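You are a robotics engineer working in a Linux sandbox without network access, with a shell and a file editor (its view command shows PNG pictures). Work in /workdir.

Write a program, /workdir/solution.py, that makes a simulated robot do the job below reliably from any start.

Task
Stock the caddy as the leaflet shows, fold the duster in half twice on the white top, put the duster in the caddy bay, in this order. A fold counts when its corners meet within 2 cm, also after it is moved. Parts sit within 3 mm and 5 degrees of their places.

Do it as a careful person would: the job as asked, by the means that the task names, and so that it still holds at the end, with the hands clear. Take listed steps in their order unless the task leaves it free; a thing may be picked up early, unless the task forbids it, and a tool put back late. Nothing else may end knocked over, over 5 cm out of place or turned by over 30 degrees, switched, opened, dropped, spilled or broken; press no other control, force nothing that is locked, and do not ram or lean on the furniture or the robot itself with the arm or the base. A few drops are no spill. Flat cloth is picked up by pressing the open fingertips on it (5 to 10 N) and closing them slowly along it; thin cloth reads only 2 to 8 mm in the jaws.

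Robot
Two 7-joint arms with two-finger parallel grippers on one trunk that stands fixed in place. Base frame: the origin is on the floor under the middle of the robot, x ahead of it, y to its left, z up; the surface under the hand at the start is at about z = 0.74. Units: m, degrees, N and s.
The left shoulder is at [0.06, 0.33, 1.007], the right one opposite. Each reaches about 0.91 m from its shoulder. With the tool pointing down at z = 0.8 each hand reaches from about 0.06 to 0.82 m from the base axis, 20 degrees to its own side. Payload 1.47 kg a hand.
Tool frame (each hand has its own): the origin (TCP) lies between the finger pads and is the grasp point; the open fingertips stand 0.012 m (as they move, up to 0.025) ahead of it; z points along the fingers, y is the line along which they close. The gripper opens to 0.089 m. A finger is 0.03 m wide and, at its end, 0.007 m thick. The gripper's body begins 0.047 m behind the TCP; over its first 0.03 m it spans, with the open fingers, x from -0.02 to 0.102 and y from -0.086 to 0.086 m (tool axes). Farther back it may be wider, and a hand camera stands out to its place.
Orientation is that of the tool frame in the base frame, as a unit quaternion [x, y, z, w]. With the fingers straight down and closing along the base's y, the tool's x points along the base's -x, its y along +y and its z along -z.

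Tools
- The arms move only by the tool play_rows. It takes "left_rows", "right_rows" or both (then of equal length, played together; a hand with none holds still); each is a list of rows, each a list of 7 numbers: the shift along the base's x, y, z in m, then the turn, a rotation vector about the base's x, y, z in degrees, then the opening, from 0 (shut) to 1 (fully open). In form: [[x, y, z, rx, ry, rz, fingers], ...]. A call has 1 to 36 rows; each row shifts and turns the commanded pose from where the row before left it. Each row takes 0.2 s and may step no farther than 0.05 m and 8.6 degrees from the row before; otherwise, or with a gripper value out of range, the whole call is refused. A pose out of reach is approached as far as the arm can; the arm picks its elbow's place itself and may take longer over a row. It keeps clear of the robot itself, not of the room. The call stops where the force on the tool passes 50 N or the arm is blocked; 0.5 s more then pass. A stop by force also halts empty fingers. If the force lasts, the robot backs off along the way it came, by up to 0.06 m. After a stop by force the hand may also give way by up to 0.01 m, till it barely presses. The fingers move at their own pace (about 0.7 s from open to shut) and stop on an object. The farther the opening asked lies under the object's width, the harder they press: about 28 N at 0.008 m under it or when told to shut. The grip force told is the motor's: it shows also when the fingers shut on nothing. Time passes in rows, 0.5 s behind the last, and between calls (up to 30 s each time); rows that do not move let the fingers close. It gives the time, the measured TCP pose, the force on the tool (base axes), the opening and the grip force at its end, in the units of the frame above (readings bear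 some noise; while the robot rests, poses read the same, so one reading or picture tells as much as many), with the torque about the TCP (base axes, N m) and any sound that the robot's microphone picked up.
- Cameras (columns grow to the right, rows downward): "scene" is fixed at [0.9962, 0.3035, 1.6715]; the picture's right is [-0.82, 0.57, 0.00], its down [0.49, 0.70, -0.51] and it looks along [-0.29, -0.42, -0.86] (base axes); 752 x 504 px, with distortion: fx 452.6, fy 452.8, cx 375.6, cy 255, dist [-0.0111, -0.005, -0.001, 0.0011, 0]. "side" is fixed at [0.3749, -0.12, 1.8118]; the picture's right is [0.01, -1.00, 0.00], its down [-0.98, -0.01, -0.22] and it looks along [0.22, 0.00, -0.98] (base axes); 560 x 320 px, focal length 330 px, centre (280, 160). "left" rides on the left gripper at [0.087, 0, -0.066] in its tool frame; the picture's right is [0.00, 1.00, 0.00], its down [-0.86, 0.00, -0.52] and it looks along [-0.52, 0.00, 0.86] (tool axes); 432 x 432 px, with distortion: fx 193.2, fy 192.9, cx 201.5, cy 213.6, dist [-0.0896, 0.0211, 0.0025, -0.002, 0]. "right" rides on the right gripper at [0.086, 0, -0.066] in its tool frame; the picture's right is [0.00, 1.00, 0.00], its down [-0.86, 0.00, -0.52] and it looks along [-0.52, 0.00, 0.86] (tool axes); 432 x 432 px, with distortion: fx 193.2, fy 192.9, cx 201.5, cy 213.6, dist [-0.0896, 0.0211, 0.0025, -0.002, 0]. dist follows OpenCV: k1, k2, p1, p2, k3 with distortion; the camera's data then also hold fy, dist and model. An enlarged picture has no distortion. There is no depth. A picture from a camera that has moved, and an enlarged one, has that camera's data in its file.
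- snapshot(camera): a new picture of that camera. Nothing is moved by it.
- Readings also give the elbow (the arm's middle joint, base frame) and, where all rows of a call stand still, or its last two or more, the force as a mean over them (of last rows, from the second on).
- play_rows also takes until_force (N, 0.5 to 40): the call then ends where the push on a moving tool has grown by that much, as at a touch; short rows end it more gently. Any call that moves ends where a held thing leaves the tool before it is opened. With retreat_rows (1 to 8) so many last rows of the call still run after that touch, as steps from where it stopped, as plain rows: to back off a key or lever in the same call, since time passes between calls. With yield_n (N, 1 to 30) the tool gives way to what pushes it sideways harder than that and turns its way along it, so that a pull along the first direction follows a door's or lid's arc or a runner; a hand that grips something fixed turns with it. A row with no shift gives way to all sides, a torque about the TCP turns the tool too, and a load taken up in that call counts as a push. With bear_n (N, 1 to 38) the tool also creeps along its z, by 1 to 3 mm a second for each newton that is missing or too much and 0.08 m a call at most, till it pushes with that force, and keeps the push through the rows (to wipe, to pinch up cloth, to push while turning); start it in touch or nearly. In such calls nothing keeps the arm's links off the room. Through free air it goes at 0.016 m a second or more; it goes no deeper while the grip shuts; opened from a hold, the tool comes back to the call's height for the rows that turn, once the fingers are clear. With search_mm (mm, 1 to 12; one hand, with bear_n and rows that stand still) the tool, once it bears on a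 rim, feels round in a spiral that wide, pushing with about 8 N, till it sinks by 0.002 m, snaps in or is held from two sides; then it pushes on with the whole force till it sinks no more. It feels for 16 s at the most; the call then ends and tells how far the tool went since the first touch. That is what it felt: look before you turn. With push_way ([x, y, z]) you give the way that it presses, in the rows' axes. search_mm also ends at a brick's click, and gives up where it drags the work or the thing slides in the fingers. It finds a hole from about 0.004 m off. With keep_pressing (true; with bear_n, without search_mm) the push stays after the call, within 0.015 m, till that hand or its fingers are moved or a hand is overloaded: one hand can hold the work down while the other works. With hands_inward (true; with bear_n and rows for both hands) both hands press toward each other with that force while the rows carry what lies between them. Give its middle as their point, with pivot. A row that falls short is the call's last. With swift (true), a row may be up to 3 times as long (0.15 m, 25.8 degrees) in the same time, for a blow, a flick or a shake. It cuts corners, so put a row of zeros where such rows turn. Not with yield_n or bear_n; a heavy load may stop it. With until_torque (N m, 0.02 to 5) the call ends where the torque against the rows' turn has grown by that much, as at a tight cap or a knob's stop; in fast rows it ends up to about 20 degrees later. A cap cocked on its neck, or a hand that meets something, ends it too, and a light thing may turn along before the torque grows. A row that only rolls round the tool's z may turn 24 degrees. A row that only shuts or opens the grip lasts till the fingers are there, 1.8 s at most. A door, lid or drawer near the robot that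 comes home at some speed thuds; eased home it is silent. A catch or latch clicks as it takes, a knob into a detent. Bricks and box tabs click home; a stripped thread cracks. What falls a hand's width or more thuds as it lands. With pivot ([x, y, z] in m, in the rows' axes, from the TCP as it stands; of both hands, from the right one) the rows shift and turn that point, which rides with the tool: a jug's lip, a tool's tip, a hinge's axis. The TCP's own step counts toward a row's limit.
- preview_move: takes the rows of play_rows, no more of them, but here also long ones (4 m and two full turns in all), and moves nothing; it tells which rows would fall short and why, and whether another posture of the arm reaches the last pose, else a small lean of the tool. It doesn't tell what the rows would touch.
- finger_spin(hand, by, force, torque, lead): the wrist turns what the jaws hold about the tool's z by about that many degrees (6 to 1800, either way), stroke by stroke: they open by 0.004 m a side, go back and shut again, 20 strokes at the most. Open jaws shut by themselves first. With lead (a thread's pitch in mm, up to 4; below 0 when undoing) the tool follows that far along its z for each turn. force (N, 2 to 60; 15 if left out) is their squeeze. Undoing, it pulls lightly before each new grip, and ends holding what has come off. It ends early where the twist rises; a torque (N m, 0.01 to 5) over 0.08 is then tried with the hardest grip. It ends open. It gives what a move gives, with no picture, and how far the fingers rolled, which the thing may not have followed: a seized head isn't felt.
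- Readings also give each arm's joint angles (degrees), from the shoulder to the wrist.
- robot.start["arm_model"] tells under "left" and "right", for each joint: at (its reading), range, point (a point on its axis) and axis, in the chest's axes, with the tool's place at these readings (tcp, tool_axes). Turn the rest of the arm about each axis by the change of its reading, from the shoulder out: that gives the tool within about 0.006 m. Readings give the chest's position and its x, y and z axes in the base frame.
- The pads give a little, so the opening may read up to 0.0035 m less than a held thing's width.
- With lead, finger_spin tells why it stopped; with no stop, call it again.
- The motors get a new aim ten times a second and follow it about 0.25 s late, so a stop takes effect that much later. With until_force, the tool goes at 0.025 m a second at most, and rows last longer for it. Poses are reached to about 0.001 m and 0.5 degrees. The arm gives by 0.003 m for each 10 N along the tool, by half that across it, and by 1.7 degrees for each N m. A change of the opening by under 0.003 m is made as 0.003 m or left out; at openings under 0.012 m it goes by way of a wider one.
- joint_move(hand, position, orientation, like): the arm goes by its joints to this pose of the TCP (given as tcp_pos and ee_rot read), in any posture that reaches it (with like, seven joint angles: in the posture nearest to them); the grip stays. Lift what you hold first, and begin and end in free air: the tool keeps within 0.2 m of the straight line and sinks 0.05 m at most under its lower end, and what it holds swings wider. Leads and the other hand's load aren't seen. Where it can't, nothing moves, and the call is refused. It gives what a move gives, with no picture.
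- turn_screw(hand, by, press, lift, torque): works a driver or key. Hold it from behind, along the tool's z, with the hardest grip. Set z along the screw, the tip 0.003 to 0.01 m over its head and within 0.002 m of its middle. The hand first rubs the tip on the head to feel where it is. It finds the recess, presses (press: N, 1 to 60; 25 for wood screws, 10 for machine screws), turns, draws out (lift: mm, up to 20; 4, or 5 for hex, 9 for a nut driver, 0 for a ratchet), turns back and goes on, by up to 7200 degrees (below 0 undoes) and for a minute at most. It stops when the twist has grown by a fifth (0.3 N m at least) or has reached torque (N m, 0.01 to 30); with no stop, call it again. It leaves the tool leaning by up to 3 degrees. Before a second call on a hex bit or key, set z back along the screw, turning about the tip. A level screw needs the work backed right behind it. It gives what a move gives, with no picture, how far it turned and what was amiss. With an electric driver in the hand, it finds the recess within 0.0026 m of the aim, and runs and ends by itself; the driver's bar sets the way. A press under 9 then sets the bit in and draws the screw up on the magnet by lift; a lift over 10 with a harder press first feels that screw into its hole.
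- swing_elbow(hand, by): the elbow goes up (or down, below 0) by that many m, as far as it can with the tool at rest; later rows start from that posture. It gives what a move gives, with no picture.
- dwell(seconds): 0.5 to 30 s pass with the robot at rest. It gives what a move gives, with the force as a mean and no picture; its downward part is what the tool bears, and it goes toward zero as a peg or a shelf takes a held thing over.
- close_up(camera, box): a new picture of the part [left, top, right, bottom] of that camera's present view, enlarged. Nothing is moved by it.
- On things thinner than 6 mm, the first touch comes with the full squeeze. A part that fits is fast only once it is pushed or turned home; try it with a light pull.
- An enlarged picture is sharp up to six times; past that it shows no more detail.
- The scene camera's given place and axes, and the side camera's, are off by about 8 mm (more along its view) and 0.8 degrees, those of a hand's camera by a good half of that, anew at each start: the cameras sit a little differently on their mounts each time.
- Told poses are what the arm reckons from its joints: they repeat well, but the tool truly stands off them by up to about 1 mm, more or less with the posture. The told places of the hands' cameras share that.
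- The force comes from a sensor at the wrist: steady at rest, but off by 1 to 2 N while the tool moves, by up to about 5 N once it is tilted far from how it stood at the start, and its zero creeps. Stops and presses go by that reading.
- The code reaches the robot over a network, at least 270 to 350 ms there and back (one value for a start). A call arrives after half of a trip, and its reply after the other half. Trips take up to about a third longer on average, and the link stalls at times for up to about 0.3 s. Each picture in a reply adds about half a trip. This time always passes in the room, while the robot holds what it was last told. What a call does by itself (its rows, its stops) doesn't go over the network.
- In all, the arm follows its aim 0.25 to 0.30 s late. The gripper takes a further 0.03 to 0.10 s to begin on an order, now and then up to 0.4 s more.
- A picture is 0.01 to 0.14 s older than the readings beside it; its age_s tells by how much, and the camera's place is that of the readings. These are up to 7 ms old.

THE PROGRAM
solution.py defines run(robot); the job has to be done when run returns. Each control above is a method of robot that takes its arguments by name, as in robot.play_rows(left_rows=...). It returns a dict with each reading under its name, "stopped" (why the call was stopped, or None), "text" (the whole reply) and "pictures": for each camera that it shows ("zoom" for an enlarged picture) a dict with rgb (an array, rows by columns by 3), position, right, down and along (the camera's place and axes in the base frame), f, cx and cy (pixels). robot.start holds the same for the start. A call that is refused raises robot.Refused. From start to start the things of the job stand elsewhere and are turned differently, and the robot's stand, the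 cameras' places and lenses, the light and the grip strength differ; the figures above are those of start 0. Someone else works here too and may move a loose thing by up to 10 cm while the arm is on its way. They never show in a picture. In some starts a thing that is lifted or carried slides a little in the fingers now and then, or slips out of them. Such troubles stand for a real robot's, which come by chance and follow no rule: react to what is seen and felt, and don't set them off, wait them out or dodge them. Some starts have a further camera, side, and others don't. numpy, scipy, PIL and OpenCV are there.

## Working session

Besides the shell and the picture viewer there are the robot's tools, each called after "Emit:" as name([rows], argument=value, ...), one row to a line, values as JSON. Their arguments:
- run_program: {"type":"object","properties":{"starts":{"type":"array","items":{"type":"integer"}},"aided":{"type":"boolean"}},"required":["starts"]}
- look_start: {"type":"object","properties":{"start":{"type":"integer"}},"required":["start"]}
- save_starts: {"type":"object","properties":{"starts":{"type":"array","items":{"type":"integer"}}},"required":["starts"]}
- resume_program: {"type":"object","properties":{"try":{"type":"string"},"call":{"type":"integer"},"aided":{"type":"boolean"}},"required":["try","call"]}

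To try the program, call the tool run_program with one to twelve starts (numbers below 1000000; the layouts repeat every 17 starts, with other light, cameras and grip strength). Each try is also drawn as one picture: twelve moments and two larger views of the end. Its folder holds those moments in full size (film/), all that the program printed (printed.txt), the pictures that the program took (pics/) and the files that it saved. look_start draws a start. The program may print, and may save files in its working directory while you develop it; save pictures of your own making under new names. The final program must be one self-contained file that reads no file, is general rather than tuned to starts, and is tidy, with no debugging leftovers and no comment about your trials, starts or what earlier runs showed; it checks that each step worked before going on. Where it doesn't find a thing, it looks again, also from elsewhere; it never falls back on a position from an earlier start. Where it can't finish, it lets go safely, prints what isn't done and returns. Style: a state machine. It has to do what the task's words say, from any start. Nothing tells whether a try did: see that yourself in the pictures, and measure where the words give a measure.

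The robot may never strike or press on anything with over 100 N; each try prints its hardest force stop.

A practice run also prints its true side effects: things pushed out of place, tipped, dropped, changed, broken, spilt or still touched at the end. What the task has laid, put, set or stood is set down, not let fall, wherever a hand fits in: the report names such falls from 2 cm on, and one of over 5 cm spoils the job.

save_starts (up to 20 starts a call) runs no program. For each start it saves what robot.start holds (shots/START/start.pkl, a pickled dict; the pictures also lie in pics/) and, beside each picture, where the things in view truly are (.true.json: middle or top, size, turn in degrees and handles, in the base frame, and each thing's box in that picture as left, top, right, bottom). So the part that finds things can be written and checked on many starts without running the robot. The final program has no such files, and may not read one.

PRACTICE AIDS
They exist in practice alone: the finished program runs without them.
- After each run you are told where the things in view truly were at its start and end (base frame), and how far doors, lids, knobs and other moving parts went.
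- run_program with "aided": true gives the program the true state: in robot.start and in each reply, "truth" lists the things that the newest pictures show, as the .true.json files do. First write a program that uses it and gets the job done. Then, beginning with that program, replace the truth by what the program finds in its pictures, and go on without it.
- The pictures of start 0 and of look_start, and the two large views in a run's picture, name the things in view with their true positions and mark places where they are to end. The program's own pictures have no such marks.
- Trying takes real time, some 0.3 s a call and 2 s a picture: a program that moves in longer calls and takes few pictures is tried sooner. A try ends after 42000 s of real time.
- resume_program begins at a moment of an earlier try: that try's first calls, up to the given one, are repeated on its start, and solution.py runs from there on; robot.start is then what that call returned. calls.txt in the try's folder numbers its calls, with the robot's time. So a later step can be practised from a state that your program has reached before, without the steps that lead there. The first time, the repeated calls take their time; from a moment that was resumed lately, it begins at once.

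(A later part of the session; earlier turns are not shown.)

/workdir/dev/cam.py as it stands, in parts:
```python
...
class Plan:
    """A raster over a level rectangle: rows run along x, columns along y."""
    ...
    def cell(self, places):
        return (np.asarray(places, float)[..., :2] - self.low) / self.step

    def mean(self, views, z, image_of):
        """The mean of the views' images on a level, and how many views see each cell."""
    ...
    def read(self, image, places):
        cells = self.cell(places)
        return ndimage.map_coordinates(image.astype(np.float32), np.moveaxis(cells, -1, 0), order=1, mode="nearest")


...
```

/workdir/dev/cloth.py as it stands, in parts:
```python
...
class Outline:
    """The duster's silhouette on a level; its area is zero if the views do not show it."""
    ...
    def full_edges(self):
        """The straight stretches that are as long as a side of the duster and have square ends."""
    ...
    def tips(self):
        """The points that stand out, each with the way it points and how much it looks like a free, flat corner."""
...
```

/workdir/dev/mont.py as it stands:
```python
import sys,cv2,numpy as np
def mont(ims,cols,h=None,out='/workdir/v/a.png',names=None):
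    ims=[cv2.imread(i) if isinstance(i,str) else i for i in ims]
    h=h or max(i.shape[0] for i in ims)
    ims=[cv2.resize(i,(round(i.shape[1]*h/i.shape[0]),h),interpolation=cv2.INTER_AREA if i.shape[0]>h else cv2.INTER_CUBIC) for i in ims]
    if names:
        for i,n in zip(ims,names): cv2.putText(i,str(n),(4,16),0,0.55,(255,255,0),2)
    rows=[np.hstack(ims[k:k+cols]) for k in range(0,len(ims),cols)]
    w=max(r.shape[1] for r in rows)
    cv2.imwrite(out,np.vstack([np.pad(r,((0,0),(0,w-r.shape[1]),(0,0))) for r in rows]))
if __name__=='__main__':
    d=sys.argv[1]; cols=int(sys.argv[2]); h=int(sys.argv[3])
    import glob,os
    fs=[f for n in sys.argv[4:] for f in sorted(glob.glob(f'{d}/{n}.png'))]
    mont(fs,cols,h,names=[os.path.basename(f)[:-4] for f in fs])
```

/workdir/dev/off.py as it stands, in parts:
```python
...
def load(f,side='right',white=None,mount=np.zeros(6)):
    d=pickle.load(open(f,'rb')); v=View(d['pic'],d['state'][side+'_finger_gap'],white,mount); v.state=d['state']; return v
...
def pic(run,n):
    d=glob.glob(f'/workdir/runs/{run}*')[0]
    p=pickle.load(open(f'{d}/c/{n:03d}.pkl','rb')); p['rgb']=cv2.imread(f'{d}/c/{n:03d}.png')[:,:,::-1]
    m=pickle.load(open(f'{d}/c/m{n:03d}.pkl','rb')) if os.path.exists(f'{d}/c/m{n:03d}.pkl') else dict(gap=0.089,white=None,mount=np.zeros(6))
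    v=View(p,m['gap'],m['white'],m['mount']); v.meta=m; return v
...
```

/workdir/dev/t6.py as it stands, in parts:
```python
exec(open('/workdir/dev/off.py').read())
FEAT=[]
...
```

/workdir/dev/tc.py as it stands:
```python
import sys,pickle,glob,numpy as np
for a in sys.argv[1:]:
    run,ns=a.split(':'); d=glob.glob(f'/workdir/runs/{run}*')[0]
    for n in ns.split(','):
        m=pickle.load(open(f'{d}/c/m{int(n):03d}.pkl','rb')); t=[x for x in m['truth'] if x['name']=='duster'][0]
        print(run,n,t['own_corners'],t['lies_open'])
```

```bash
cd /workdir/dev; cat > tc2.py <<'E'
import sys,pickle,glob,numpy as np
d=glob.glob(f'/workdir/runs/{sys.argv[1]}')[0]; last=None
for f in sorted(glob.glob(d+'/c/m*.pkl')):
    m=pickle.load(open(f,'rb')); t=[x for x in m['truth'] if 'bay' in x['name']]
    if t:
        p=t[0].get('top')
        if last is None or np.abs(np.subtract(p,last)).max()>0.003: print(f[-8:],m['state']['time_s'],t[0]); last=p
E
python3 tc2.py 041_start6; ./ll 041_start6 . 150 | awk '/TROUBLE/{n++} n==0' | tail -22; ./ll 041_start6 . 200 | tail -32 | head -14
```

```text
m003.pkl 5.3 {'name': 'caddy bay', 'top': [0.649, -0.375, 0.746], 'size': [0.238, 0.211], 'yaw': -90.0}
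m156.pkl 282.1 {'name': 'caddy bay', 'top': [0.713, -0.498, 0.746], 'size': [0.238, 0.211], 'yaw': -84.0}
143 pic right 
 # held [-.275 -.860 -1.144] [.037 .000 .999] 1.0
144 t256.9/266 |r[ .796 -.373 .822] F[-.8 1. -.4] g31.7/26 
145 t259.1/269 |r[ .794 -.374 .797] F[-1. .8 .3] g31.7/26 TOUCH 
 # left .0 [-.609 -.303 -1.143] [-1. .8 .3]
146 t260.6/270 |r[ .794 -.374 .797] F[-.8 .9 -.2] g40.3/0 
147 t262.0/271 |r[ .794 -.375 .865] F[-.6 1. -.1] g40.3/0 
 # STATE STOCK 262.0
148 t265.7/273 |r[ .537 -.042 .854] F[-1. 1. -.5] g88.9/0 
149 pic right 
 # close look [('bobbin',[.586,-.027,.753],np.False_,1.0),('bobbin',[.586,-.028,.755],-43,.19)]
 # pick bobbin (np.float64(14.882),30.0,.042,.030)
150 t268.7/277 |r[ .583 -.028 .853] F[-1.3 .7 -.6] g42.8/0 
151 t269.8/278 |r[ .584 -.027 .827] F[-1.5 1.6 -.1] g42.8/0 
152 pic right 
 # last look [-.112 -.833 -. ] 1.0
153 t274.2/281 |r[ .583 -.027 .772] F[-1.3 .8 -.4] g42.8/0 
154 t276.4/283 |r[ .583 -.027 .772] F[-1.3 1. . ] g28.8/23 
155 t282.1/293 |r[ .768 -.422 .839] F[-.7 1.1 -.3] g28.1/26 
156 pic right 
 # caddy [ .856 -.374 .768] .81 .0
 # caddy [ .856 -.374 .768] .81 .0
 # caddy [ .919 -.478 .768] 6.192 .865
480 pic right 
 # held [-.086 -.047 -.549] [-.011 -.001 .999] .823
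481 t893.9/1015 |r[ .854 -.531 .841] F[-.1 1.2 -.3] g28.1/26 ['right hand out of reach,approached as far as the arm can: row 2 (row 2: joint 1 at its end (1 is at the shoulder); short by .013 m and .0
482 t895.0/1016 |r[ .856 -.531 .833] F[-.2 1.1 -.2] g28.1/26 ['right hand out of reach,approached as far as the arm can: row 1 (row 1: joint 1 at its end (1 is at the shoulder); short by .016 m and .0
 # left .0 [-11.883 -.349 30.977] [-.2 1.1 -.2]
483 t896.1/1017 |r[ .856 -.530 .834] F[-.2 1.1 . ] g28.1/26 ['right hand out of reach,approached as far as the arm can: row 1 (row 1: joint 1 at its end (1 is at the shoulder); short by .01 m and .0 d
484 t897.6/1020 |r[ .856 -.530 .831 ] F[-.4 1.2 .3] g28.1/26 TOUCH ['right hand out of reach,approached as far as the arm can: row 1 (row 1: joint 1 at its end (1 is at the shoulder); short by .005 m 
 # left .000 [-11.683 .350 28.077] [-.4 1.2 .3]
485 t898.6/1022 |r[ .857 -.529 .831 ] F[-.8 1.2 1.9] g28.1/26 ['right hand out of reach,approached as far as the arm can: row 1 (row 1: joint 1 at its end (1 is at the shoulder); short by .01 m and .0
486 t899.9/1024 |r[ .857 -.529 .831 ] F[-.2 1.1 .8] g28.1/26 TOUCH ['right hand out of reach,approached as far as the arm can: row 1 (row 1: joint 1 at its end (1 is at the shoulder); short by .023 m 
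 # left .001 [-10.783 1.150 28.077] [-.2 1.1 .8]
487 t901.2/1027 |r[ .840 -.533 .842 ] F[-.2 .9 -.4] g28.1/27 
488 pic right 
```

```bash
cd /workdir/dev; python3 - <<'E'
import pickle
m=pickle.load(open('/workdir/runs/041_start6/c/m156.pkl','rb'))
print([t for t in m['truth'] if 'bobbin' in t['name']])
E
sed -n '155,156p' /workdir/runs/041_start6/calls.txt | cut -c1-900; grep -n "def solids" -A12 caddy.py; grep -n "def offsets_from" -A14 parts.py caddy.py;  ./show 3 400 041_start6:152,156,158
```

```text
[{'name': 'rubber bobbin', 'centre': [0.768, -0.423, 0.81], 'size': [0.031, 0.031, 0.026], 'yaw': -74.0, 'tilt': 3, 'foot_top_z': [0.796, 0.824]}, {'name': 'rubber bobbin', 'centre': [0.657, -0.205, 0.753], 'size': [0.031, 0.031, 0.026], 'yaw': -77.0, 'tilt': 0, 'foot_top_z': [0.74, 0.766]}]
155 282.1 s play_rows
156 282.5 s close_up
66:    def solids(self):
67-        """The block, the bay's four walls and the pins."""
68-        near, far, side = self.BAY_MIDDLE - self.BAY_HALF[0], self.BAY_MIDDLE + self.BAY_HALF[0], self.BAY_HALF[1]
69-        wall = self.WALL - self.BLOCK
70-        boxes = [(far, self.FRONT, -self.HALF, self.HALF, 0.0), (self.BACK, near, -self.HALF, self.HALF, wall),
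71-                 (far, far + 0.006, -self.HALF, self.HALF, wall), (self.BACK, far, side, self.HALF, wall),
72-                 (self.BACK, far, -self.HALF, -side, wall)]
73-        return [solid(self.world([(a + b) / 2, (c + d) / 2, 0]), self.origin[2] + z, 0.0, ((b - a) / 2, (d - c) / 2), self.yaw)
74-                for a, b, c, d, z in boxes] + [solid(self.world([self.PIN_ROW, k * self.PITCH, 0]), self.origin[2] + 0.03, 0.005)
75-                                               for k in range(-2, 3)]
76-
77-    @classmethod
78-    def outline(cls):
caddy.py:22:def offsets_from(solids, points):
caddy.py-23-    """For every solid and point, how far the point lies beside it and how far above it."""
caddy.py-24-    x, y, top, radius, a, b, yaw = np.asarray(solids).T[:, :, None]
caddy.py-25-    dx, dy = points[:, 0] - x, points[:, 1] - y
caddy.py-26-    along, across = np.abs(dx * np.cos(yaw) + dy * np.sin(yaw)), np.abs(dy * np.cos(yaw) - dx * np.sin(yaw))
caddy.py-27-    return np.hypot(np.maximum(along - a, 0), np.maximum(across - b, 0)) - radius, points[:, 2] - top
caddy.py-28-
caddy.py-29-
caddy.py-30-def room_among(solids, points):
caddy.py-31-    """How far the nearest of the points stays from the solids."""
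caddy.py-32-    return np.maximum(*offsets_from(solids, points)).min()
caddy.py-33-
caddy.py-34-
caddy.py-35-class Caddy:
caddy.py-36-    """The caddy's pose. Its origin is the middle hole, on top of the block; its x runs from bay to block."""
```

View /workdir/v/a.png

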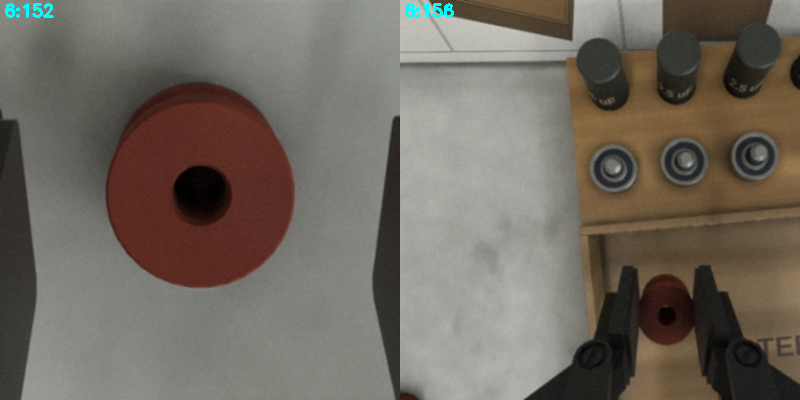

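```bash
cd /workdir/dev; ./ll 041_start4 . 130 | awk '/TROUBLE/{n++} n<2' | grep -v "pic right" | tail -42 | cut -c1-110; grep -n "^KINDS\|^Kind\|= Kind" parts.py
```

```text
150 t271.7/306 |r[ .697 -.046 .853] F[ . .1 -.4] g43.9/0 
151 t273.5/307 |r[ .698 -.046 .826] F[ . . -.4] g43.9/0 
 # last look [ .115 -.17 . ] 1.0
153 t278.0/309 |r[ .697 -.046 .768] F[ .1 -.3 .8] g43.9/0 
154 t280.3/311 |r[ .698 -.046 .769] F[-.8 -1. 4.2] g31.7/27 
155 t285.0/316 |r[ .763 -.279 .833] F[ .1 -.4 -.5] g31.7/27 
 # caddy [ .851 -.373 .767] .962 .913
 # held [-.827 -.284 -1.201] [.036 .000 .999] 1.033
158 t287.6/320 |r[ .789 -.278 .823] F[ .1 -.2 -.5] g31.7/27 
159 t289.3/321 |r[ .79 -.278 .812] F[ .2 . -.4] g31.7/27 TOUCH 
 # left .0 [-.124 -.214 13.809] [ .2 . -.4]
160 t292.2/326 |r[ .79 -.278 .797] F[-4.1 -1.6 6.1] g31.7/28 
 # left .000 [-.124 -.014 -1.290] [-4.1 -1.6 6.1]
161 t294.5/329 |r[ .789 -.277 .797] F[ .2 . -.2] g40.9/0 
162 t296.6/330 |r[ .790 -.278 .858] F[ .1 . -.2] g40.9/0 
 # STATE STOCK 296.6
163 t298.9/332 |r[ .581 -.082 .855 ] F[ .9 -.7 . ] g88.8/0 
 # close look [('bearing',[.630,-.068,.744],np.False_,1.0),('bobbin',[.563,.003,.754],-35,.0)]
 # pick bearing (np.float64(14.637),30.0,.044,.032)
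165 t302.6/335 |r[ .627 -.068 .855] F[ .3 . -.4] g43.6/0 
166 t303.8/336 |r[ .628 -.069 .825] F[ .1 -.2 -.4] g43.6/0 
 # last look [ .366 -.216 . ] 1.0
168 t307.4/339 |r[ .628 -.069 .768] F[ . .1 -.4] g43.6/0 
169 t309.7/341 |r[ .627 -.069 .769] F[ .2 -.5 2.2] g31.4/27 
170 t314.4/347 |r[ .761 -.326 .836] F[ .3 .1 -.7] g31.4/28 
 # caddy [ .851 -.374 .767] 1.019 .9
 # held [-1.418 -.350 -1.323] [.043 .000 .999] 1.057
173 t316.9/351 |r[ .790 -.325 .822] F[-.3 .2 -.5] g31.4/27 
174 t319.2/358 |r[ .790 -.327 .797] F[-.3 -.2 -.2] g31.4/27 TOUCH 
 # left .0 [-.153 -.401 -1.224] [-.3 -.2 -.2]
175 t320.7/361 |r[ .790 -.327 .797] F[ . . -.5] g40.3/0 
176 t322.1/362 |r[ .791 -.327 .864] F[ .4 -.3 -.1] g40.3/0 
 # STATE STOCK 322.1
177 t325.2/364 |r[ .520 -.186 .854 ] F[ .1 . -.5] g88.8/0 
 # close look [('bearing',[.570,-.180,.744],np.False_,1.0)]
 # pick bearing (np.float64(6.301),30.0,.044,.032)
179 t329.0/369 |r[ .567 -.181 .853] F[ .2 -.2 -.3] g43.6/0 
180 t330.2/369 |r[ .567 -.180 .826 ] F[ .3 -.3 -.5] g43.6/0 
 # last look [ .041 -.057 . ] 1.0
182 t334.0/372 |r[ .568 -.181 .768] F[ .2 . -.2] g43.6/0 
183 t336.3/374 |r[ .567 -.181 .769] F[. .5 2.5] g32.0/27 
184 t340.2/379 |r[ .751 -.362 .835] F[ .2 .4 -.1] g21.1/0 ['stopped in row 16 (right hand): the held thing lef
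5:Kind = collections.namedtuple("Kind", "name radius height grip_depth pin seats")
6:CAPACITOR = Kind("capacitor", 0.0133, 0.052, 0.021, -0.022, (2, 1, 0, -1, -2))
7:BEARING = Kind("bearing", 0.016, 0.010, 0.009, 0.018, (2, 1, 0))
8:BOBBIN = Kind("bobbin", 0.0153, 0.026, 0.022, 0.030, (-1, -2))
9:KINDS = (CAPACITOR, BEARING, BOBBIN)
```

```bash
cd /workdir/dev; ./ll 041_start4 . 130 | awk '/TROUBLE/{n++} n<1' | grep -v "pic right" | tail -36 | cut -c1-100; ./show 3 400 041_start4:113,123,133; grep -c "left .00[0-9]* \[" runs 2>/dev/null; cat /workdir/runs/041*/log.txt | grep "# left" | awk '{print $3}' | sort | uniq -c
```

```text
 # caddy [ .856 -.375 .767] .109 .938
 # held [-1.139 -.254 -.967] [.046 .000 .998] 1.033
112 t204.4/225 |r[ .795 -.279 .823] F[ . .2 -.6] g32.0/27 
113 t206.0/227 |r[ .795 -.279 .812] F[-.7 . -.8] g32.0/27 TOUCH 
 # left .0 [-.415 -.025 13.821] [-.7 . -.8]
114 t208.9/230 |r[ .796 -.279 .812] F[-2.9 -.9 5.3] g32.0/27 
115 t210.3/232 |r[ .796 -.278 .809] F[-.1 . -.6] g32.0/28 TOUCH 
 # left .000 [ 1.384 .474 11.621] [-.1 . -.6]
116 t213.2/235 |r[ .795 -.279 .806] F[-2.2 -.3 7.2] g32.0/28 
117 t214.6/237 |r[ .795 -.279 .806] F[ 2.7 -.5 -.6] g32.0/27 TOUCH 
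 # left .001 [ .284 -.125 8.021] [ 2.7 -.5 -.6]
118 t216.5/239 |r[ .767 -.280 .837] F[ .2 .4 -.5] g32.0/27 
 # caddy [ .854 -.374 .767] .364 .868
 # held [.652 .156 2.787] [.143 .001 .989] 1.044
121 t219.2/243 |r[ .790 -.278 .819] F[-.2 . -.7] g32.0/27 
122 t220.9/244 |r[ .791 -.279 .811] F[ 1.9 -.8 .2] g32.0/26 TOUCH 
 # left .0 [ 1.134 -.576 16.466] [ 1.9 -.8 .2]
123 t223.8/248 |r[ .790 -.279 .804] F[ .8 -1.7 6.6] g32.0/27 
124 t225.1/250 |r[ .790 -.279 .803] F[ 3.7 -.4 -.1] g32.0/27 TOUCH 
 # left .000 [ .334 -.476 8.866] [ 3.7 -.4 -.1]
125 t228.0/254 |r[ .790 -.279 .803] F[ . -2.3 6.8] g32.0/27 
126 t229.3/256 |r[ .789 -.279 .801] F[ 3.1 -.9 -1. ] g32.0/27 TOUCH 
 # left .001 [-.465 .023 6.466] [ 3.1 -.9 -1. ]
127 t230.9/258 |r[ .764 -.277 .839] F[ .1 .3 -.6] g32.0/27 
128 t232.0/259 |r[ .767 -.279 .833] F[ .1 -.1 -.5] g32.0/27 
 # caddy [ .853 -.374 .767] .769 .898
 # held [-.096 -.047 .585] [.116 .000 .993] 1.044
131 t234.4/262 |r[ .789 -.278 .818] F[ . . -.4] g32.0/27 
132 t236.3/264 |r[ .789 -.278 .801] F[ 2.3 -.4 -.3] g32.0/27 TOUCH 
 # left .0 [ .901 -.036 7.287] [ 2.3 -.4 -.3]
133 t239.3/268 |r[ .788 -.278 .797] F[ 1.5 -1.1 4.9] g32.0/27 
134 t240.7/270 |r[ .788 -.278 .797] F[ 2.2 -.7 .2] g32.0/27 TOUCH 
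 # left .000 [ .001 -.036 2.587] [ 2.2 -.7 .2]
135 t243.5/275 |r[ .789 -.278 .797] F[ 1.3 -.5 5.9] g32.0/27 
136 t244.8/278 |r[ .788 -.278 .797] F[ 1.6 -.9 .7] g32.0/27 TOUCH 
 # left .001 [-.098 .063 2.587] [ 1.6 -.9 .7]
    133 0.0
     65 0.0008
     25 0.0016Traceback (most recent call last):
  File "/workdir/dev/./show", line 12, in <module>
    mont(fs,int(sys.argv[1]),int(sys.argv[2]),names=names)
    ~~~~^^^^^^^^^^^^^^^^^^^^^^^^^^^^^^^^^^^^^^^^^^^^^^^^^^
  File "/workdir/dev/mont.py", line 9, in mont
    w=max(r.shape[1] for r in rows)
ValueError: max() iterable argument is empty
```

```bash
cd /workdir/dev; cat > ins.py <<'E'
import sys,glob,re,collections
for d in sorted(glob.glob(f'/workdir/runs/{sys.argv[1]}_*'),key=lambda d:int(d.split('start')[-1])):
    out=[];k=''
    for l in open(d+'/log.txt'):
        w=l.replace('[',' ').replace(']',' ').split()
        if l.startswith('  # pick'): out.append(w[2][:2]+':')
        elif l.startswith('  # held') and out and out[-1][:2]=='be': out[-1]+='(%.0f)'%(57*float(w[5]))
        elif l.startswith('  # left'): out[-1]+=('%.0f,'%float(w[5]) if float(w[5])>1.5 else '.')
    print(d.split('start')[-1],' '.join(o for o in out if o[3:]!='.'))
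E
python3 ins.py 041; ls /workdir/runs/041_start4/c | sed -n '40,70p' | tr '\n' ' '
```

```text
0 ca:21,21,22,. ca:21,20,. be:(2)15,. be:(2)14,15,. be:(2). bo:27,27,15,26,3,. bo:28,27,16,26,4,.
1 be:(2). be:(2). be:(3)14,. bo:27,.
2 be:(2). be:(2). be:(3)14,. bo:26,. bo:26,.
3 ca:21,. be:(2)14,. be:(2)13,. be:(2)14,. bo:26,.
4 ca:19,. ca:19,. be:(3)14,12,8,(8)16,9,6,(7)7,3,3, be:(2)14,. be:(2). be:
5 ca:19,. ca:19,17,. be:(3)13,. be:(2). be:(3)13,. bo:26,. bo:27,.
6 be:(2)14,. be:(3). be:(2). bo: bo: bo: bo: bo: bo: bo: bo: bo: bo: bo: bo: bo:28,27,28,29,27,27,27,27,27, bo:28,28,28,28,27,27,28,27,27, bo:31,29,29,31,28,28,31,28,28,
7 ca:20,. be:(2)15,. be:(2). be:(2)14,. bo:26,. bo:26,26,4,12,.
8 ca:21,. be:(-0). be:(2)13,. be:(2). bo:26,. bo:
9 ca:20,. be: be:(1). be:(1). be:(1). bo:27,25,20,27,.
10 ca:21,. ca:20,21,21,20,20,. be:(2)14,. be:(2)14,. be:(3).
11 ca:21,. ca:21,. ca:20,. ca:21,19,. be:(3)14,. be: be:(3)14,. be:(2)14,. bo:26,.
057.png 062.pkl 062.png 066.pkl 066.png 067.pkl 067.png 073.pkl 073.png 076.pkl 076.png 080.pkl 080.png 081.pkl 081.png 088.pkl 088.png 091.pkl 091.png 095.pkl 095.png 096.pkl 096.png 103.pkl 103.png 106.pkl 106.png 110.pkl 110.png 111.pkl 111.png 
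```

```bash
cd /workdir/dev; ./ll 041_start7 . 260 | sed -n '/^302 pic/,/^324 pic/p' | cut -c1-240; ./show 3 400 041_start7:302,313,319,320 041_start8:357,358
```

```text
302 pic right 
 # outline .23 True [ .555 -.023] TRUE [5,11,12,14,15,16]
 # box [ .554 -.021] .622 [.162 .164] [.166 .17 ] .019
303 joint t610.1/1303 |l[.487 .146 .761] F[ . .8 -.7] g23.9/0 ['stopped (left hand): the force on the tool passed its limit at 54 N (the readings are from after the stop); the commanded pose is now the measured one']
304 joint t612.4/1305 |r[ .458 -.330 1.079] F[-.3 -.3 . ] g88.9/0 
305 t613.9/1306 |l[.487 .146 .761] F[ . 1. -.5] g69.5/0 |r[ .458 -.329 1.079] F[-.3 -.5 -.2] g69.5/0 
306 t617.2/1308 |l[.458 .115 .898] F[ .2 .6 -.3] g69.5/0 |r[ .458 -.155 .899] F[ . -.1 -.3] g69.5/0 
307 t619.4/1309 |l[.452 .064 .832] F[-.1 .8 -.2] g69.5/0 |r[ .450 -.091 .817] F[ . -.4 -.2] g69.5/0 ["left hand out of reach,approached as far as the arm can: row 5 (row 5: the arm would meet the robot's body; short by .02 m and 1.0 degrees
 # TROUBLE the hands did not get to the top's edge
308 t620.5/1310 |l[.452 .064 .859] F[ . .5 -.4] g69.5/0 
309 joint t625.0/1314 |l[.460 .330 1.079 ] F[ .3 .6 -.3] g69.5/0 
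310 t626.0/1314 |r[ .450 -.091 .858] F[ .2 -.2 . ] g69.5/0 
311 joint t629.5/1317 |r[ .459 -.331 1.079] F[-.5 -.7 -.5] g69.5/0 
 # STATE STOW 629.5
312 t632.8/1319 |r[ .503 -.022 .978] F[-.1 -.5 -.3] g86.6/0 
313 pic right 
 # outline .24 True [ .554 -.020] TRUE [5,12,12,14,15,17]
 # box [ .554 -.020] .243 [.163 .166] [.166 .17 ] .004
314 joint t636.6/1323 |r[ .459 -.329 1.079] F[-.1 -.8 -.3] g86.6/0 
315 t637.9/1324 |l[.460 .330 1.078] F[-.2 .7 -.3] g69.5/0 |r[ .459 -.329 1.079] F[ . -.6 -.3] g69.5/0 
316 t642.0/1326 |l[.457 .116 .898] F[-.4 .7 -.2] g69.5/0 |r[ .456 -.156 .898] F[-.1 -.5 . ] g69.5/0 
317 t644.0/1328 |l[.451 .051 .817] F[.1 .5 . ] g69.5/0 |r[ .450 -.089 .818 ] F[ .2 -.2 .1] g69.5/0 
318 pic right 
 # TROUBLE the duster was no longer where it had been seen
319 t645.6/1329 |l[.451 .052 .858] F[ .2 .9 -.6] g69.5/0 
320 joint t649.2/1332 |l[.460 .330 1.078] F[ .2 .3 -.2] g69.5/0 
321 t650.6/1333 |r[ .450 -.089 .859] F[ .1 . -.1] g69.5/0 
322 joint t653.9/1335 |r[ .459 -.330 1.079] F[-.1 -.7 -.3] g69.5/0 
 # STATE OPEN_OUT 653.9
323 t656.6/1337 |r[ .503 -.02 .977] F[-.7 -.6 -.1] g88.9/0 
324 pic right 
```

View /workdir/v/a.png

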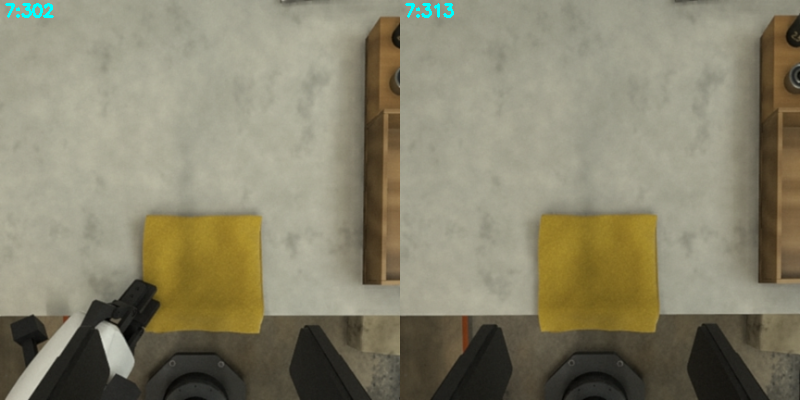

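```bash
cd /workdir/dev; sed -n '/^261 pic/,/^302 pic/p' /workdir/runs/041_start7/log.txt | grep "|l" | sed -E 's/ F\[[^]]*\]//g; s/\|r\[.*\] g[0-9./]* J\[[^]]*\]//; s/ +/ /g' | cut -c1-260 | tail -12; grep -h "out of reach\|stopped" /workdir/runs/041*/log.txt | grep -v "left the tool" | sed -E "s/.*\['//; s/.*\[\"//; s/row [0-9]+//g; s/[0-9.]+ (m|degrees|N)//g; s/rows? [0-9, to]*//g" | cut -c1-150 | sort | uniq -c | sort -rn | head -12
```

```text
265 play_ t532.6/1004 |l[0.5544 0.0206 0.8448] g50.2/0 J[104, 62, -78, 115, 70, 44, 176] 
268 play_ t536.2/1011 |l[0.5538 0.0207 0.7723] g50.2/0 J[100, 66, -69, 114, 78, 37, 172] 
269 play_ t537.6/1018 |l[0.5549 0.0205 0.7681] g50.9/2 J[99, 67, -68, 113, 79, 37, 172] 
270 play_ t541.3/1049 |l[0.5558 0.0202 0.7699] g4.2/28 J[99, 66, -68, 114, 79, 36, 171] 
271 play_ t543.6/1072 |l[0.5539 0.0208 0.7721] g4.2/27 J[99, 66, -68, 114, 78, 37, 172] 
272 play_ t547.1/1102 |l[0.5341 0.0204 0.9439] g4.2/27 J[111, 69, -98, 114, 70, 63, 175] 
274 play_ t548.9/1116 |l[0.5371 0.0168 0.9433] g4.2/28 J[102, 97, -113, 111, 90, 89, 176] ['left hand out of reach, approached as far as the arm can: row 2 (row 2: joint 7 at its end (1 is at the shoulder); short by 0.007 m and 4.0 degrees)']
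275 play_ t550.0/1124 |l[0.537 0.0167 0.9435] g4.2/27 J[102, 97, -113, 111, 90, 89, 176] ['left hand out of reach, approached as far as the arm can: row 1 (row 1: joint 7 at its end (1 is at the shoulder); short by 0.006 m and 4.0 degrees)']
277 play_ t558.5/1179 |l[0.5313 0.0496 0.7717] g4.2/27 J[118, 95, -73, 136, 157, 55, 37] 
278 play_ t560.4/1189 |l[0.5311 0.05 0.7721] g23.6/0 J[118, 96, -73, 137, 158, 55, 38] 
279 play_ t561.6/1194 |l[0.5133 0.0606 0.7861] g23.9/0 J[122, 96, -74, 142, 156, 57, 39] ["left hand out of reach, approached as far as the arm can: row 2 (row 2: the arm would meet the robot's body; short by 0.005 m and 0.0 degrees)"]
281 play_ t563.0/1197 |l[0.5136 0.0604 0.7861] g23.9/0 J[122, 96, -74, 142, 156, 57, 39] ["left hand out of reach, approached as far as the arm can: row 1 (row 1: the arm would meet the robot's body; short by 0.033 m and 7.0 degrees)"]
     54 right hand out of reach, approached as far as the arm can:  (: joint 1 at its end (1 is at the shoulder); short by  and )']
      8 left hand out of reach, approached as far as the arm can:  (: joint 7 at its end (1 is at the shoulder); short by  and )']
      6 left hand out of reach, approached as far as the arm can:  (: the arm would meet the robot's body; short by  and )"]
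      5 right hand out of reach, approached as far as the arm can:  (: the arm is stretched; short by  and )']
      1 stopped (left hand): the force on the tool passed its limit at  (the readings are from after the stop); the commanded pose is now the measured one']
```

```bash
cd /workdir/dev; cat > fe.py <<'E'
import sys,glob,re,pickle,numpy as np,itertools,ast
for d in sorted(glob.glob(f'/workdir/runs/{sys.argv[1]}_*'),key=lambda d:int(d.split('start')[-1])):
    st='';pic=0
    for l in open(d+'/log.txt'):
        m=re.match(r'(\d+) pic right',l)
        if m: pic=int(m.group(1))
        if not l.startswith('  #'): continue
        w=l.split(); c=None
        if w[1]=='STATE': st=w[2]
        elif w[1] in('lifted','hanging') and 'TRUE' in l: c=np.array(ast.literal_eval(l[l.index('[['):])); tag=st[5:8]+w[1][:4]
        elif w[1]=='outline' and st in('FOLD_TWICE','TURN_ROUND','CHECK_BAY'):
            c=np.array([x for x in pickle.load(open(f'{d}/c/m{pic:03d}.pkl','rb'))['truth'] if x['name']=='duster'][0]['own_corners']); tag=f'{st[:6]}{pic}'
        if c is not None and (len(sys.argv)<3 or re.search(sys.argv[2],tag)):
            if tag[:3]=='ONC' or tag[:6]=='FOLD_T':
                c=c[np.argsort(-c[:,1])]; a,b=sorted(c[:2],key=lambda p:p[0]),sorted(c[2:],key=lambda p:p[0])
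                s=' '.join(str(np.round(1e3*(p-[0,0,.74])).astype(int).tolist()) for p in a+b)
            else: s=str(np.round(1e3*(c-[*c.mean(0)[:2],.74])).astype(int).tolist())
            print(d.split('start')[-1],tag,s.replace(', ',','))
E
python3 fe.py 041 "hang|FOLD_T|TURN"
```

```text
0 ONChang [820,186,27] [827,179,41] [809,-145,25] [823,-148,39]
0 FOLD_T303 [691,185,3] [697,190,1] [688,-149,2] [698,-146,1]
0 TWIhang [[0,-28,33],[9,-27,31],[2,23,32],[-10,33,46]]
0 TURN_R325 [[-5,3,1],[4,0,2],[9,-3,3],[-8,-1,7]]
1 ONChang [805,188,30] [847,172,48] [819,-146,29] [821,-153,42]
1 FOLD_T266 [680,167,34] [697,191,5] [692,-153,8] [698,-147,7]
1 TWIhang [[1,-74,28],[-70,30,8],[-1,119,4],[70,-76,48]]
1 TURN_R287 [[-13,-67,1],[-20,42,1],[56,97,16],[-23,-72,22]]
5 ONChang [791,187,26] [838,168,44] [785,-129,39] [821,-148,38]
5 FOLD_T336 [691,174,20] [697,187,3] [679,-131,1] [692,-150,10]
5 TWIhang [[8,1,28],[-11,0,42],[8,-27,35],[-4,26,48]]
5 TURN_R358 [[12,-6,6],[-6,15,5],[1,-6,1],[-7,-4,25]]
7 ONChang [800,186,28] [826,187,40] [796,-147,26] [820,-145,37]
7 FOLD_T261 [694,189,9] [698,188,1] [696,-145,3] [699,-147,1]
7 TWIhang [[1,0,29],[0,-26,35],[-6,20,34],[3,4,33]]
7 TURN_R284 [[6,3,3],[-8,1,1],[-2,-4,12],[3,-1,3]]
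8 ONChang [790,187,29] [828,182,42] [798,-144,28] [825,-144,35]
8 FOLD_T312 [695,184,6] [698,188,5] [695,-148,3] [696,-147,1]
8 TWIhang [[-19,-1,30],[21,-3,39],[-1,2,23],[-2,1,22]]
8 TURN_R333 [[-7,-1,1],[-4,-2,11],[6,1,7],[4,2,5]]
9 ONChang [803,185,27] [832,185,39] [811,-138,29] [836,-145,47]
9 FOLD_T295 [693,187,4] [696,187,1] [686,-147,20] [695,-144,3]
9 TWIhang [[7,-8,34],[-4,-33,35],[-4,28,37],[2,14,32]]
9 TURN_R317 [[3,-6,1],[-13,16,1],[2,-9,6],[9,-2,1]]
```

```bash
cd /workdir/dev; cat > t7.py <<'E'
exec(open('/workdir/dev/off.py').read())
# t7 cols px run:n ... : crops of plan views round the duster with true corners
ims=[]; n=int(sys.argv[1]); px=int(sys.argv[2])
for a in sys.argv[3:]:
  for k in a.split(':')[1].split(','):
    run=a.split(':')[0]; vs=[pic(run,int(x)) for x in k.split('+')]; o=Outline(vs,0.743)
    d=[x for x in vs[0].meta.get('truth') or [] if x['name']=='duster']; c=np.array(d[0]['own_corners']) if d else np.zeros((0,3))
    lo,hi=o.rim.min(0),o.rim.max(0); m=(lo+hi)/2; h=max((hi-lo).max()/2+0.025,0.11)
    pl=Plan(m-h,m+h,2*h/px); im=np.stack([pl.mean(vs,0.743,lambda w:w.rgb[:,:,j])[0] for j in (2,1,0)],-1)[::-1,::-1]
    im=np.clip((im-60)*1.35+40,0,255).astype(np.uint8)[:px,:px].copy()
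    P=lambda p: (int(pl.shape[1]-1-pl.cell(p)[1]),int(pl.shape[0]-1-pl.cell(p)[0]))
    for q in c: cv2.circle(im,P(q),3,(255,0,0) if q[2]>0.7415 else (0,0,255),-1)
    if os.environ.get('TIPS'):
        for t in o.tips(): cv2.putText(im,'%.0f'%(t.merit*100),P(t.point+0.012*t.way+[-0.004,0.01,0]),0,0.4,(0,0,200),1)
        for e in o.full_edges(): cv2.line(im,P(e.middle-e.along*e.length/2),P(e.middle+e.along*e.length/2),(0,130,0),1)
    cv2.putText(im,'%s:%s'%(run.split('start')[-1],k),(3,12),0,0.45,(200,0,0),1); ims.append(im)
while len(ims)%n: ims.append(ims[0]*0)
cv2.imwrite('/workdir/v/a.png',np.vstack([np.hstack(ims[i:i+n]) for i in range(0,len(ims),n)]))
E
python3 t7.py 6 260 041_start0:284,303,325 041_start1:247,266,287 041_start5:317,336,358 041_start7:242,261,284 041_start8:293,312,333 041_start9:276,295,317
```

```text
Traceback (most recent call last):
  File "/workdir/dev/t7.py", line 6, in <module>
    run=a.split(':')[0]; vs=[pic(run,int(x)) for x in k.split('+')]; o=Outline(vs,0.743)
                             ~~~^^^^^^^^^^^^
  File "<string>", line 21, in pic
FileNotFoundError: [Errno 2] No such file or directory: '/workdir/runs/041_start10/c/247.pkl'
```

View /workdir/v/a.png

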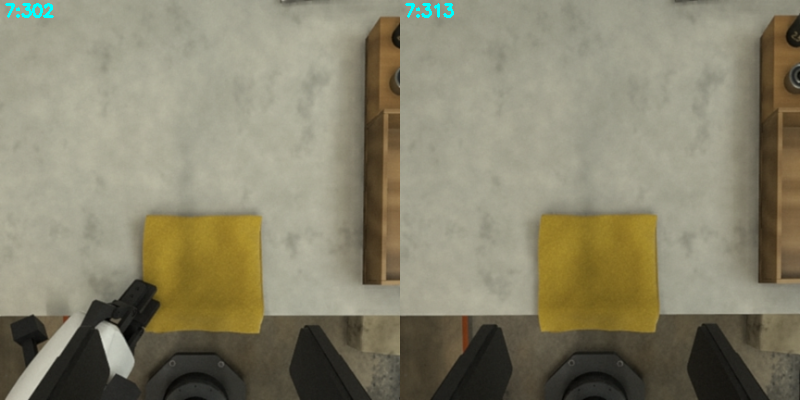

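```bash
cd /workdir/dev; sed -i "s|d=glob.glob(f'/workdir/runs/{run}\*')\[0\]|d=(glob.glob(f'/workdir/runs/{run}')+glob.glob(f'/workdir/runs/{run}*'))[0]|" off.py tc.py; sed -i 's|cat /workdir/runs/$1\*/log.txt|cat $(ls -d /workdir/runs/$1 /workdir/runs/$1* 2>/dev/null \| head -1)/log.txt|' ll; python3 t7.py 6 260 041_start0:284,303,325 041_start1:247,266,287 041_start5:317,336,358 041_start7:242,261,284 041_start8:293,312,333 041_start9:276,295,317
```

```text
(no output)
```

View /workdir/v/a.png

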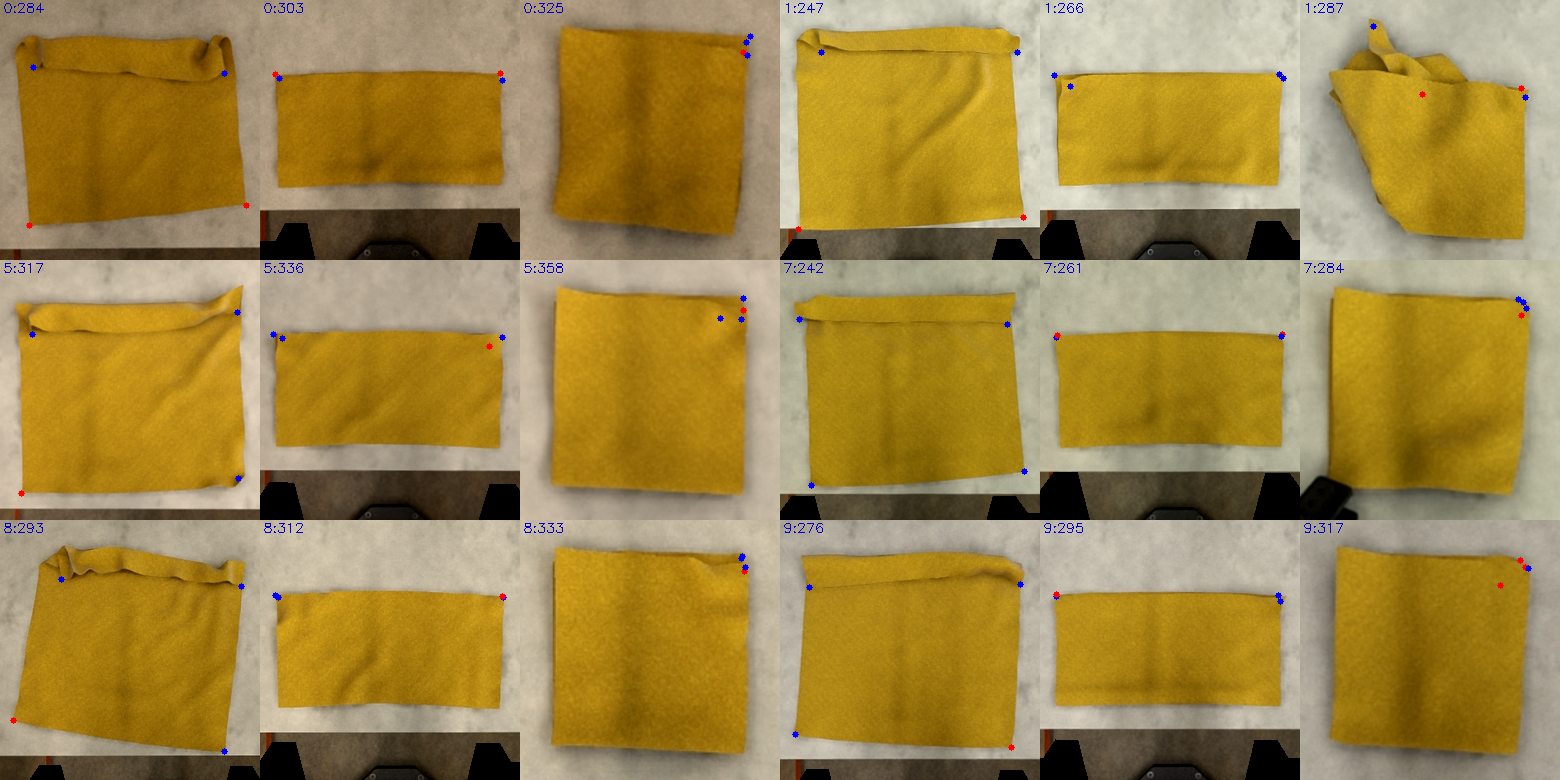

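```bash
cd /workdir/dev; TIPS=1 python3 t7.py 6 260 041_start11:291,313,333,353,373 041_start1:227 041_start10:222,241,272,292,312,332 041_start2:316,338,358,378 041_start8:451,471; for s in 11 10 1 8; do ./ll 041_start$s "# edge" 110 | tail -3; done
```

```text
 # edge -87.438 .299 [[-.15,.148][-.154,.142][-.155,.141][-.153,.142]]
 # edge 3.013 .328 [[-.162,.167][-.159,.169][-.155,.171][-.152,.168]]
 # edge 95.899 .301 [[-.148,.153][-.143,.153][-.144,.151][-.149,.147]]
 # edge -177.051 .306 [[-.147,.152][-.139,.152][-.141,.155][-.142,.156]]
 # edge -84.045 .295 [[-.146,.152][-.143,.15][-.141,.152][-.138,.155]]
 # edge 7.966 .295 [[-.149,.148][-.15,.146][-.152,.143][-.154,.14]]
 # edge -88.597 .300 [[-.151,.15][-.151,.145][-.149,.147][-.146,.15]]
 # edge 3.882 .340 [[-.167,.169][-.163,.165][-.164,.162][-.164,.161]]
 # edge -37.287 .351 [[-.175,.171][-.142,.047][-.086,-.018][.0,.0]]
 # edge -5.438 .334 [[-.165,.168][-.162,.167][-.157,.166][-.154,.168]]
 # edge 87.696 .302 [[-.149,.153][-.146,.152][-.145,.151][-.149,.145]]
 # edge 175.691 .336 [[-.164,.168][-.152,.17][-.155,.173][-.157,.174]]
```

View /workdir/v/a.png

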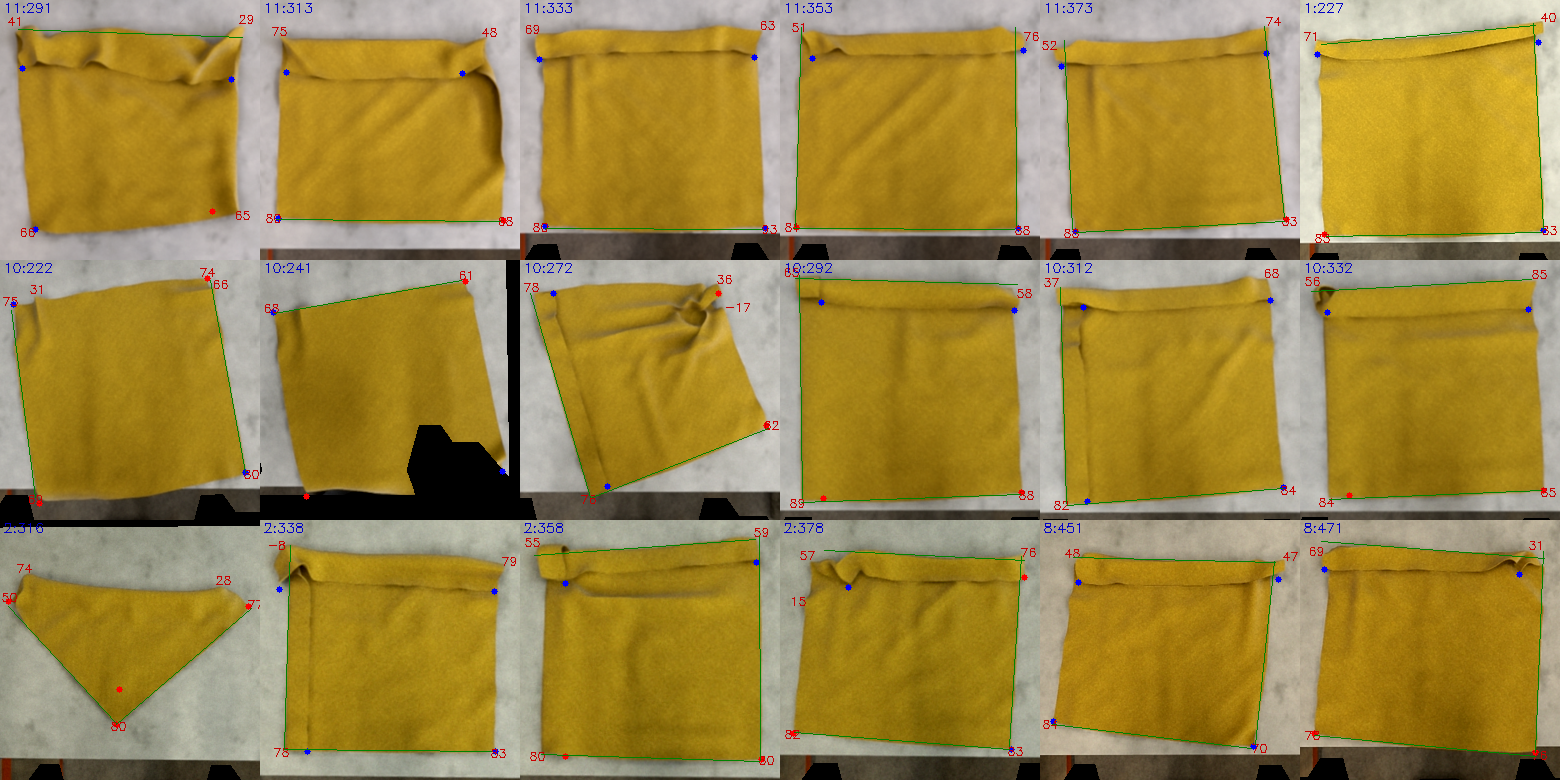

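```bash
cd /workdir/dev; for s in 2 5 10 11; do echo S$s; ./ll 041_start$s . 250 | grep -v "^ # [^T]\|pic" | grep -B3 -A3 "TROUBLE something" | sed -E 's/ F\[[^]]*\]//g; s/t[0-9.]*\/[0-9]* //' | cut -c1-175; done; ./show 4 300 041_start2:383,384,385,386,387,388,389,390,391,392 2>/dev/null
```

```text
S2
388 |l[.556 .164 1.130] g2.4/19 |r[ .556 -.128 1.130] g1.2/14 
389 |l[.556 .180 1.129] g2.4/19 |r[ .556 -.144 1.130] g1.2/14 TOUCH 
391 |l[.450 .175 .966] g2.4/19 |r[ .450 -.142 .965] g0.0/6 ['stopped in row 11 (right hand): the held thing left the tool; the commanded pose is now the measured one']
 # TROUBLE something slipped out of the fingers
392 joint |r[ .459 -.330 1.080] g0.0/6 
393 |l[.660 .058 .966] g2.4/20 
394 |l[.660 .057 .811] g2.4/20 
S5
221 |l[.566 .197 .765 ] g46.4/2 |r[ .532 -.023 .764] g46.8/2 
222 |l[.568 .195 .766] g8.9/4 |r[ .533 -.019 .766] g2.4/12 
223 |l[.565 .197 .769] g0.0/4 |r[ .531 -.023 .768 ] g2.4/12 ['stopped in row 3 (left hand): the held thing left the tool; the commanded pose is now the measured one']
 # TROUBLE something slipped out of the fingers
224 |l[.565 .197 .858] g0.0/5 
225 joint |l[.459 .329 1.078] g0.0/4 
226 |r[ .531 -.023 .768 ] g40.0/0 
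S10
230 |l[.508 .172 .764] g46.4/1 |r[ .542 -.110 .765] g45.9/1 
231 |l[.508 .172 .766 ] g0.0/4 |r[ .543 -.110 .766] g2.7/14 
232 |l[.507 .172 .770] g0.0/4 |r[ .542 -.111 .770] g2.7/14 ['stopped in row 3 (left hand): the held thing left the tool; the commanded pose is now the measured one']
 # TROUBLE something slipped out of the fingers
233 |l[.507 .172 .860] g0.0/4 
234 joint |l[.459 .331 1.080] g0.0/3 
235 |r[ .542 -.111 .770] g40.5/0 
S11
218 |r[.584 .079 .770] g1.2/4 
219 |l[.641 .328 .824] g3.6/6 |r[.586 .091 .824] g1.2/4 
220 |l[.576 .226 1.056] g3.6/6 |r[ .562 -.017 1.056] g0.0/0 ['stopped in row 10 (right hand): the held thing left the tool; the commanded pose is now the measured one']
 # TROUBLE something slipped out of the fingers
221 joint |r[ .459 -.329 1.081 ] g0.0/0 
222 |l[.652 .062 1.057 ] g3.6/6 
223 |l[.651 .062 .808] g3.6/6 
```

```bash
cd /workdir/dev; TIPS=1 python3 t7.py 6 250 041_start3:228,259,290,321,343,365 041_start9:388,410,435,462 041_start0:427,449 041_start5:213,261,292 041_start8:240,262 041_start7:422; ./ll 041_start11 . 200 | grep -A3 "^21[56] " | sed -E 's/t[0-9.]*\/[0-9]* //' | cut -c1-120 | head -5; grep -ho "g[0-9]\.[0-9]/[0-9]*" /workdir/runs/041_start11/log.txt | sort | uniq -c | sort -rn | head -8 | tr '\n' ' '
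```

```text
215 |r[.584 .078 .771] F[.5 .4 .4] g46.4/0 
216 |r[.585 .079 .766] F[-.5 -.4 6.8] g46.7/1 
217 |r[.585 .081 .768] F[.4 2.1 7.8] g1.6/5 
218 |r[.584 .079 .770] F[.3 .6 .5] g1.2/4 
219 |l[.641 .328 .824] F[-.7 .5 .1] g3.6/6 |r[.586 .091 .824] F[ .2 .1 -.6] g1.2/4 
     19 g2.4/28      18 g2.0/28      16 g1.6/28       7 g3.6/6       5 g4.8/28       5 g2.4/25       5 g2.4/12       4 g2.4/24 
```

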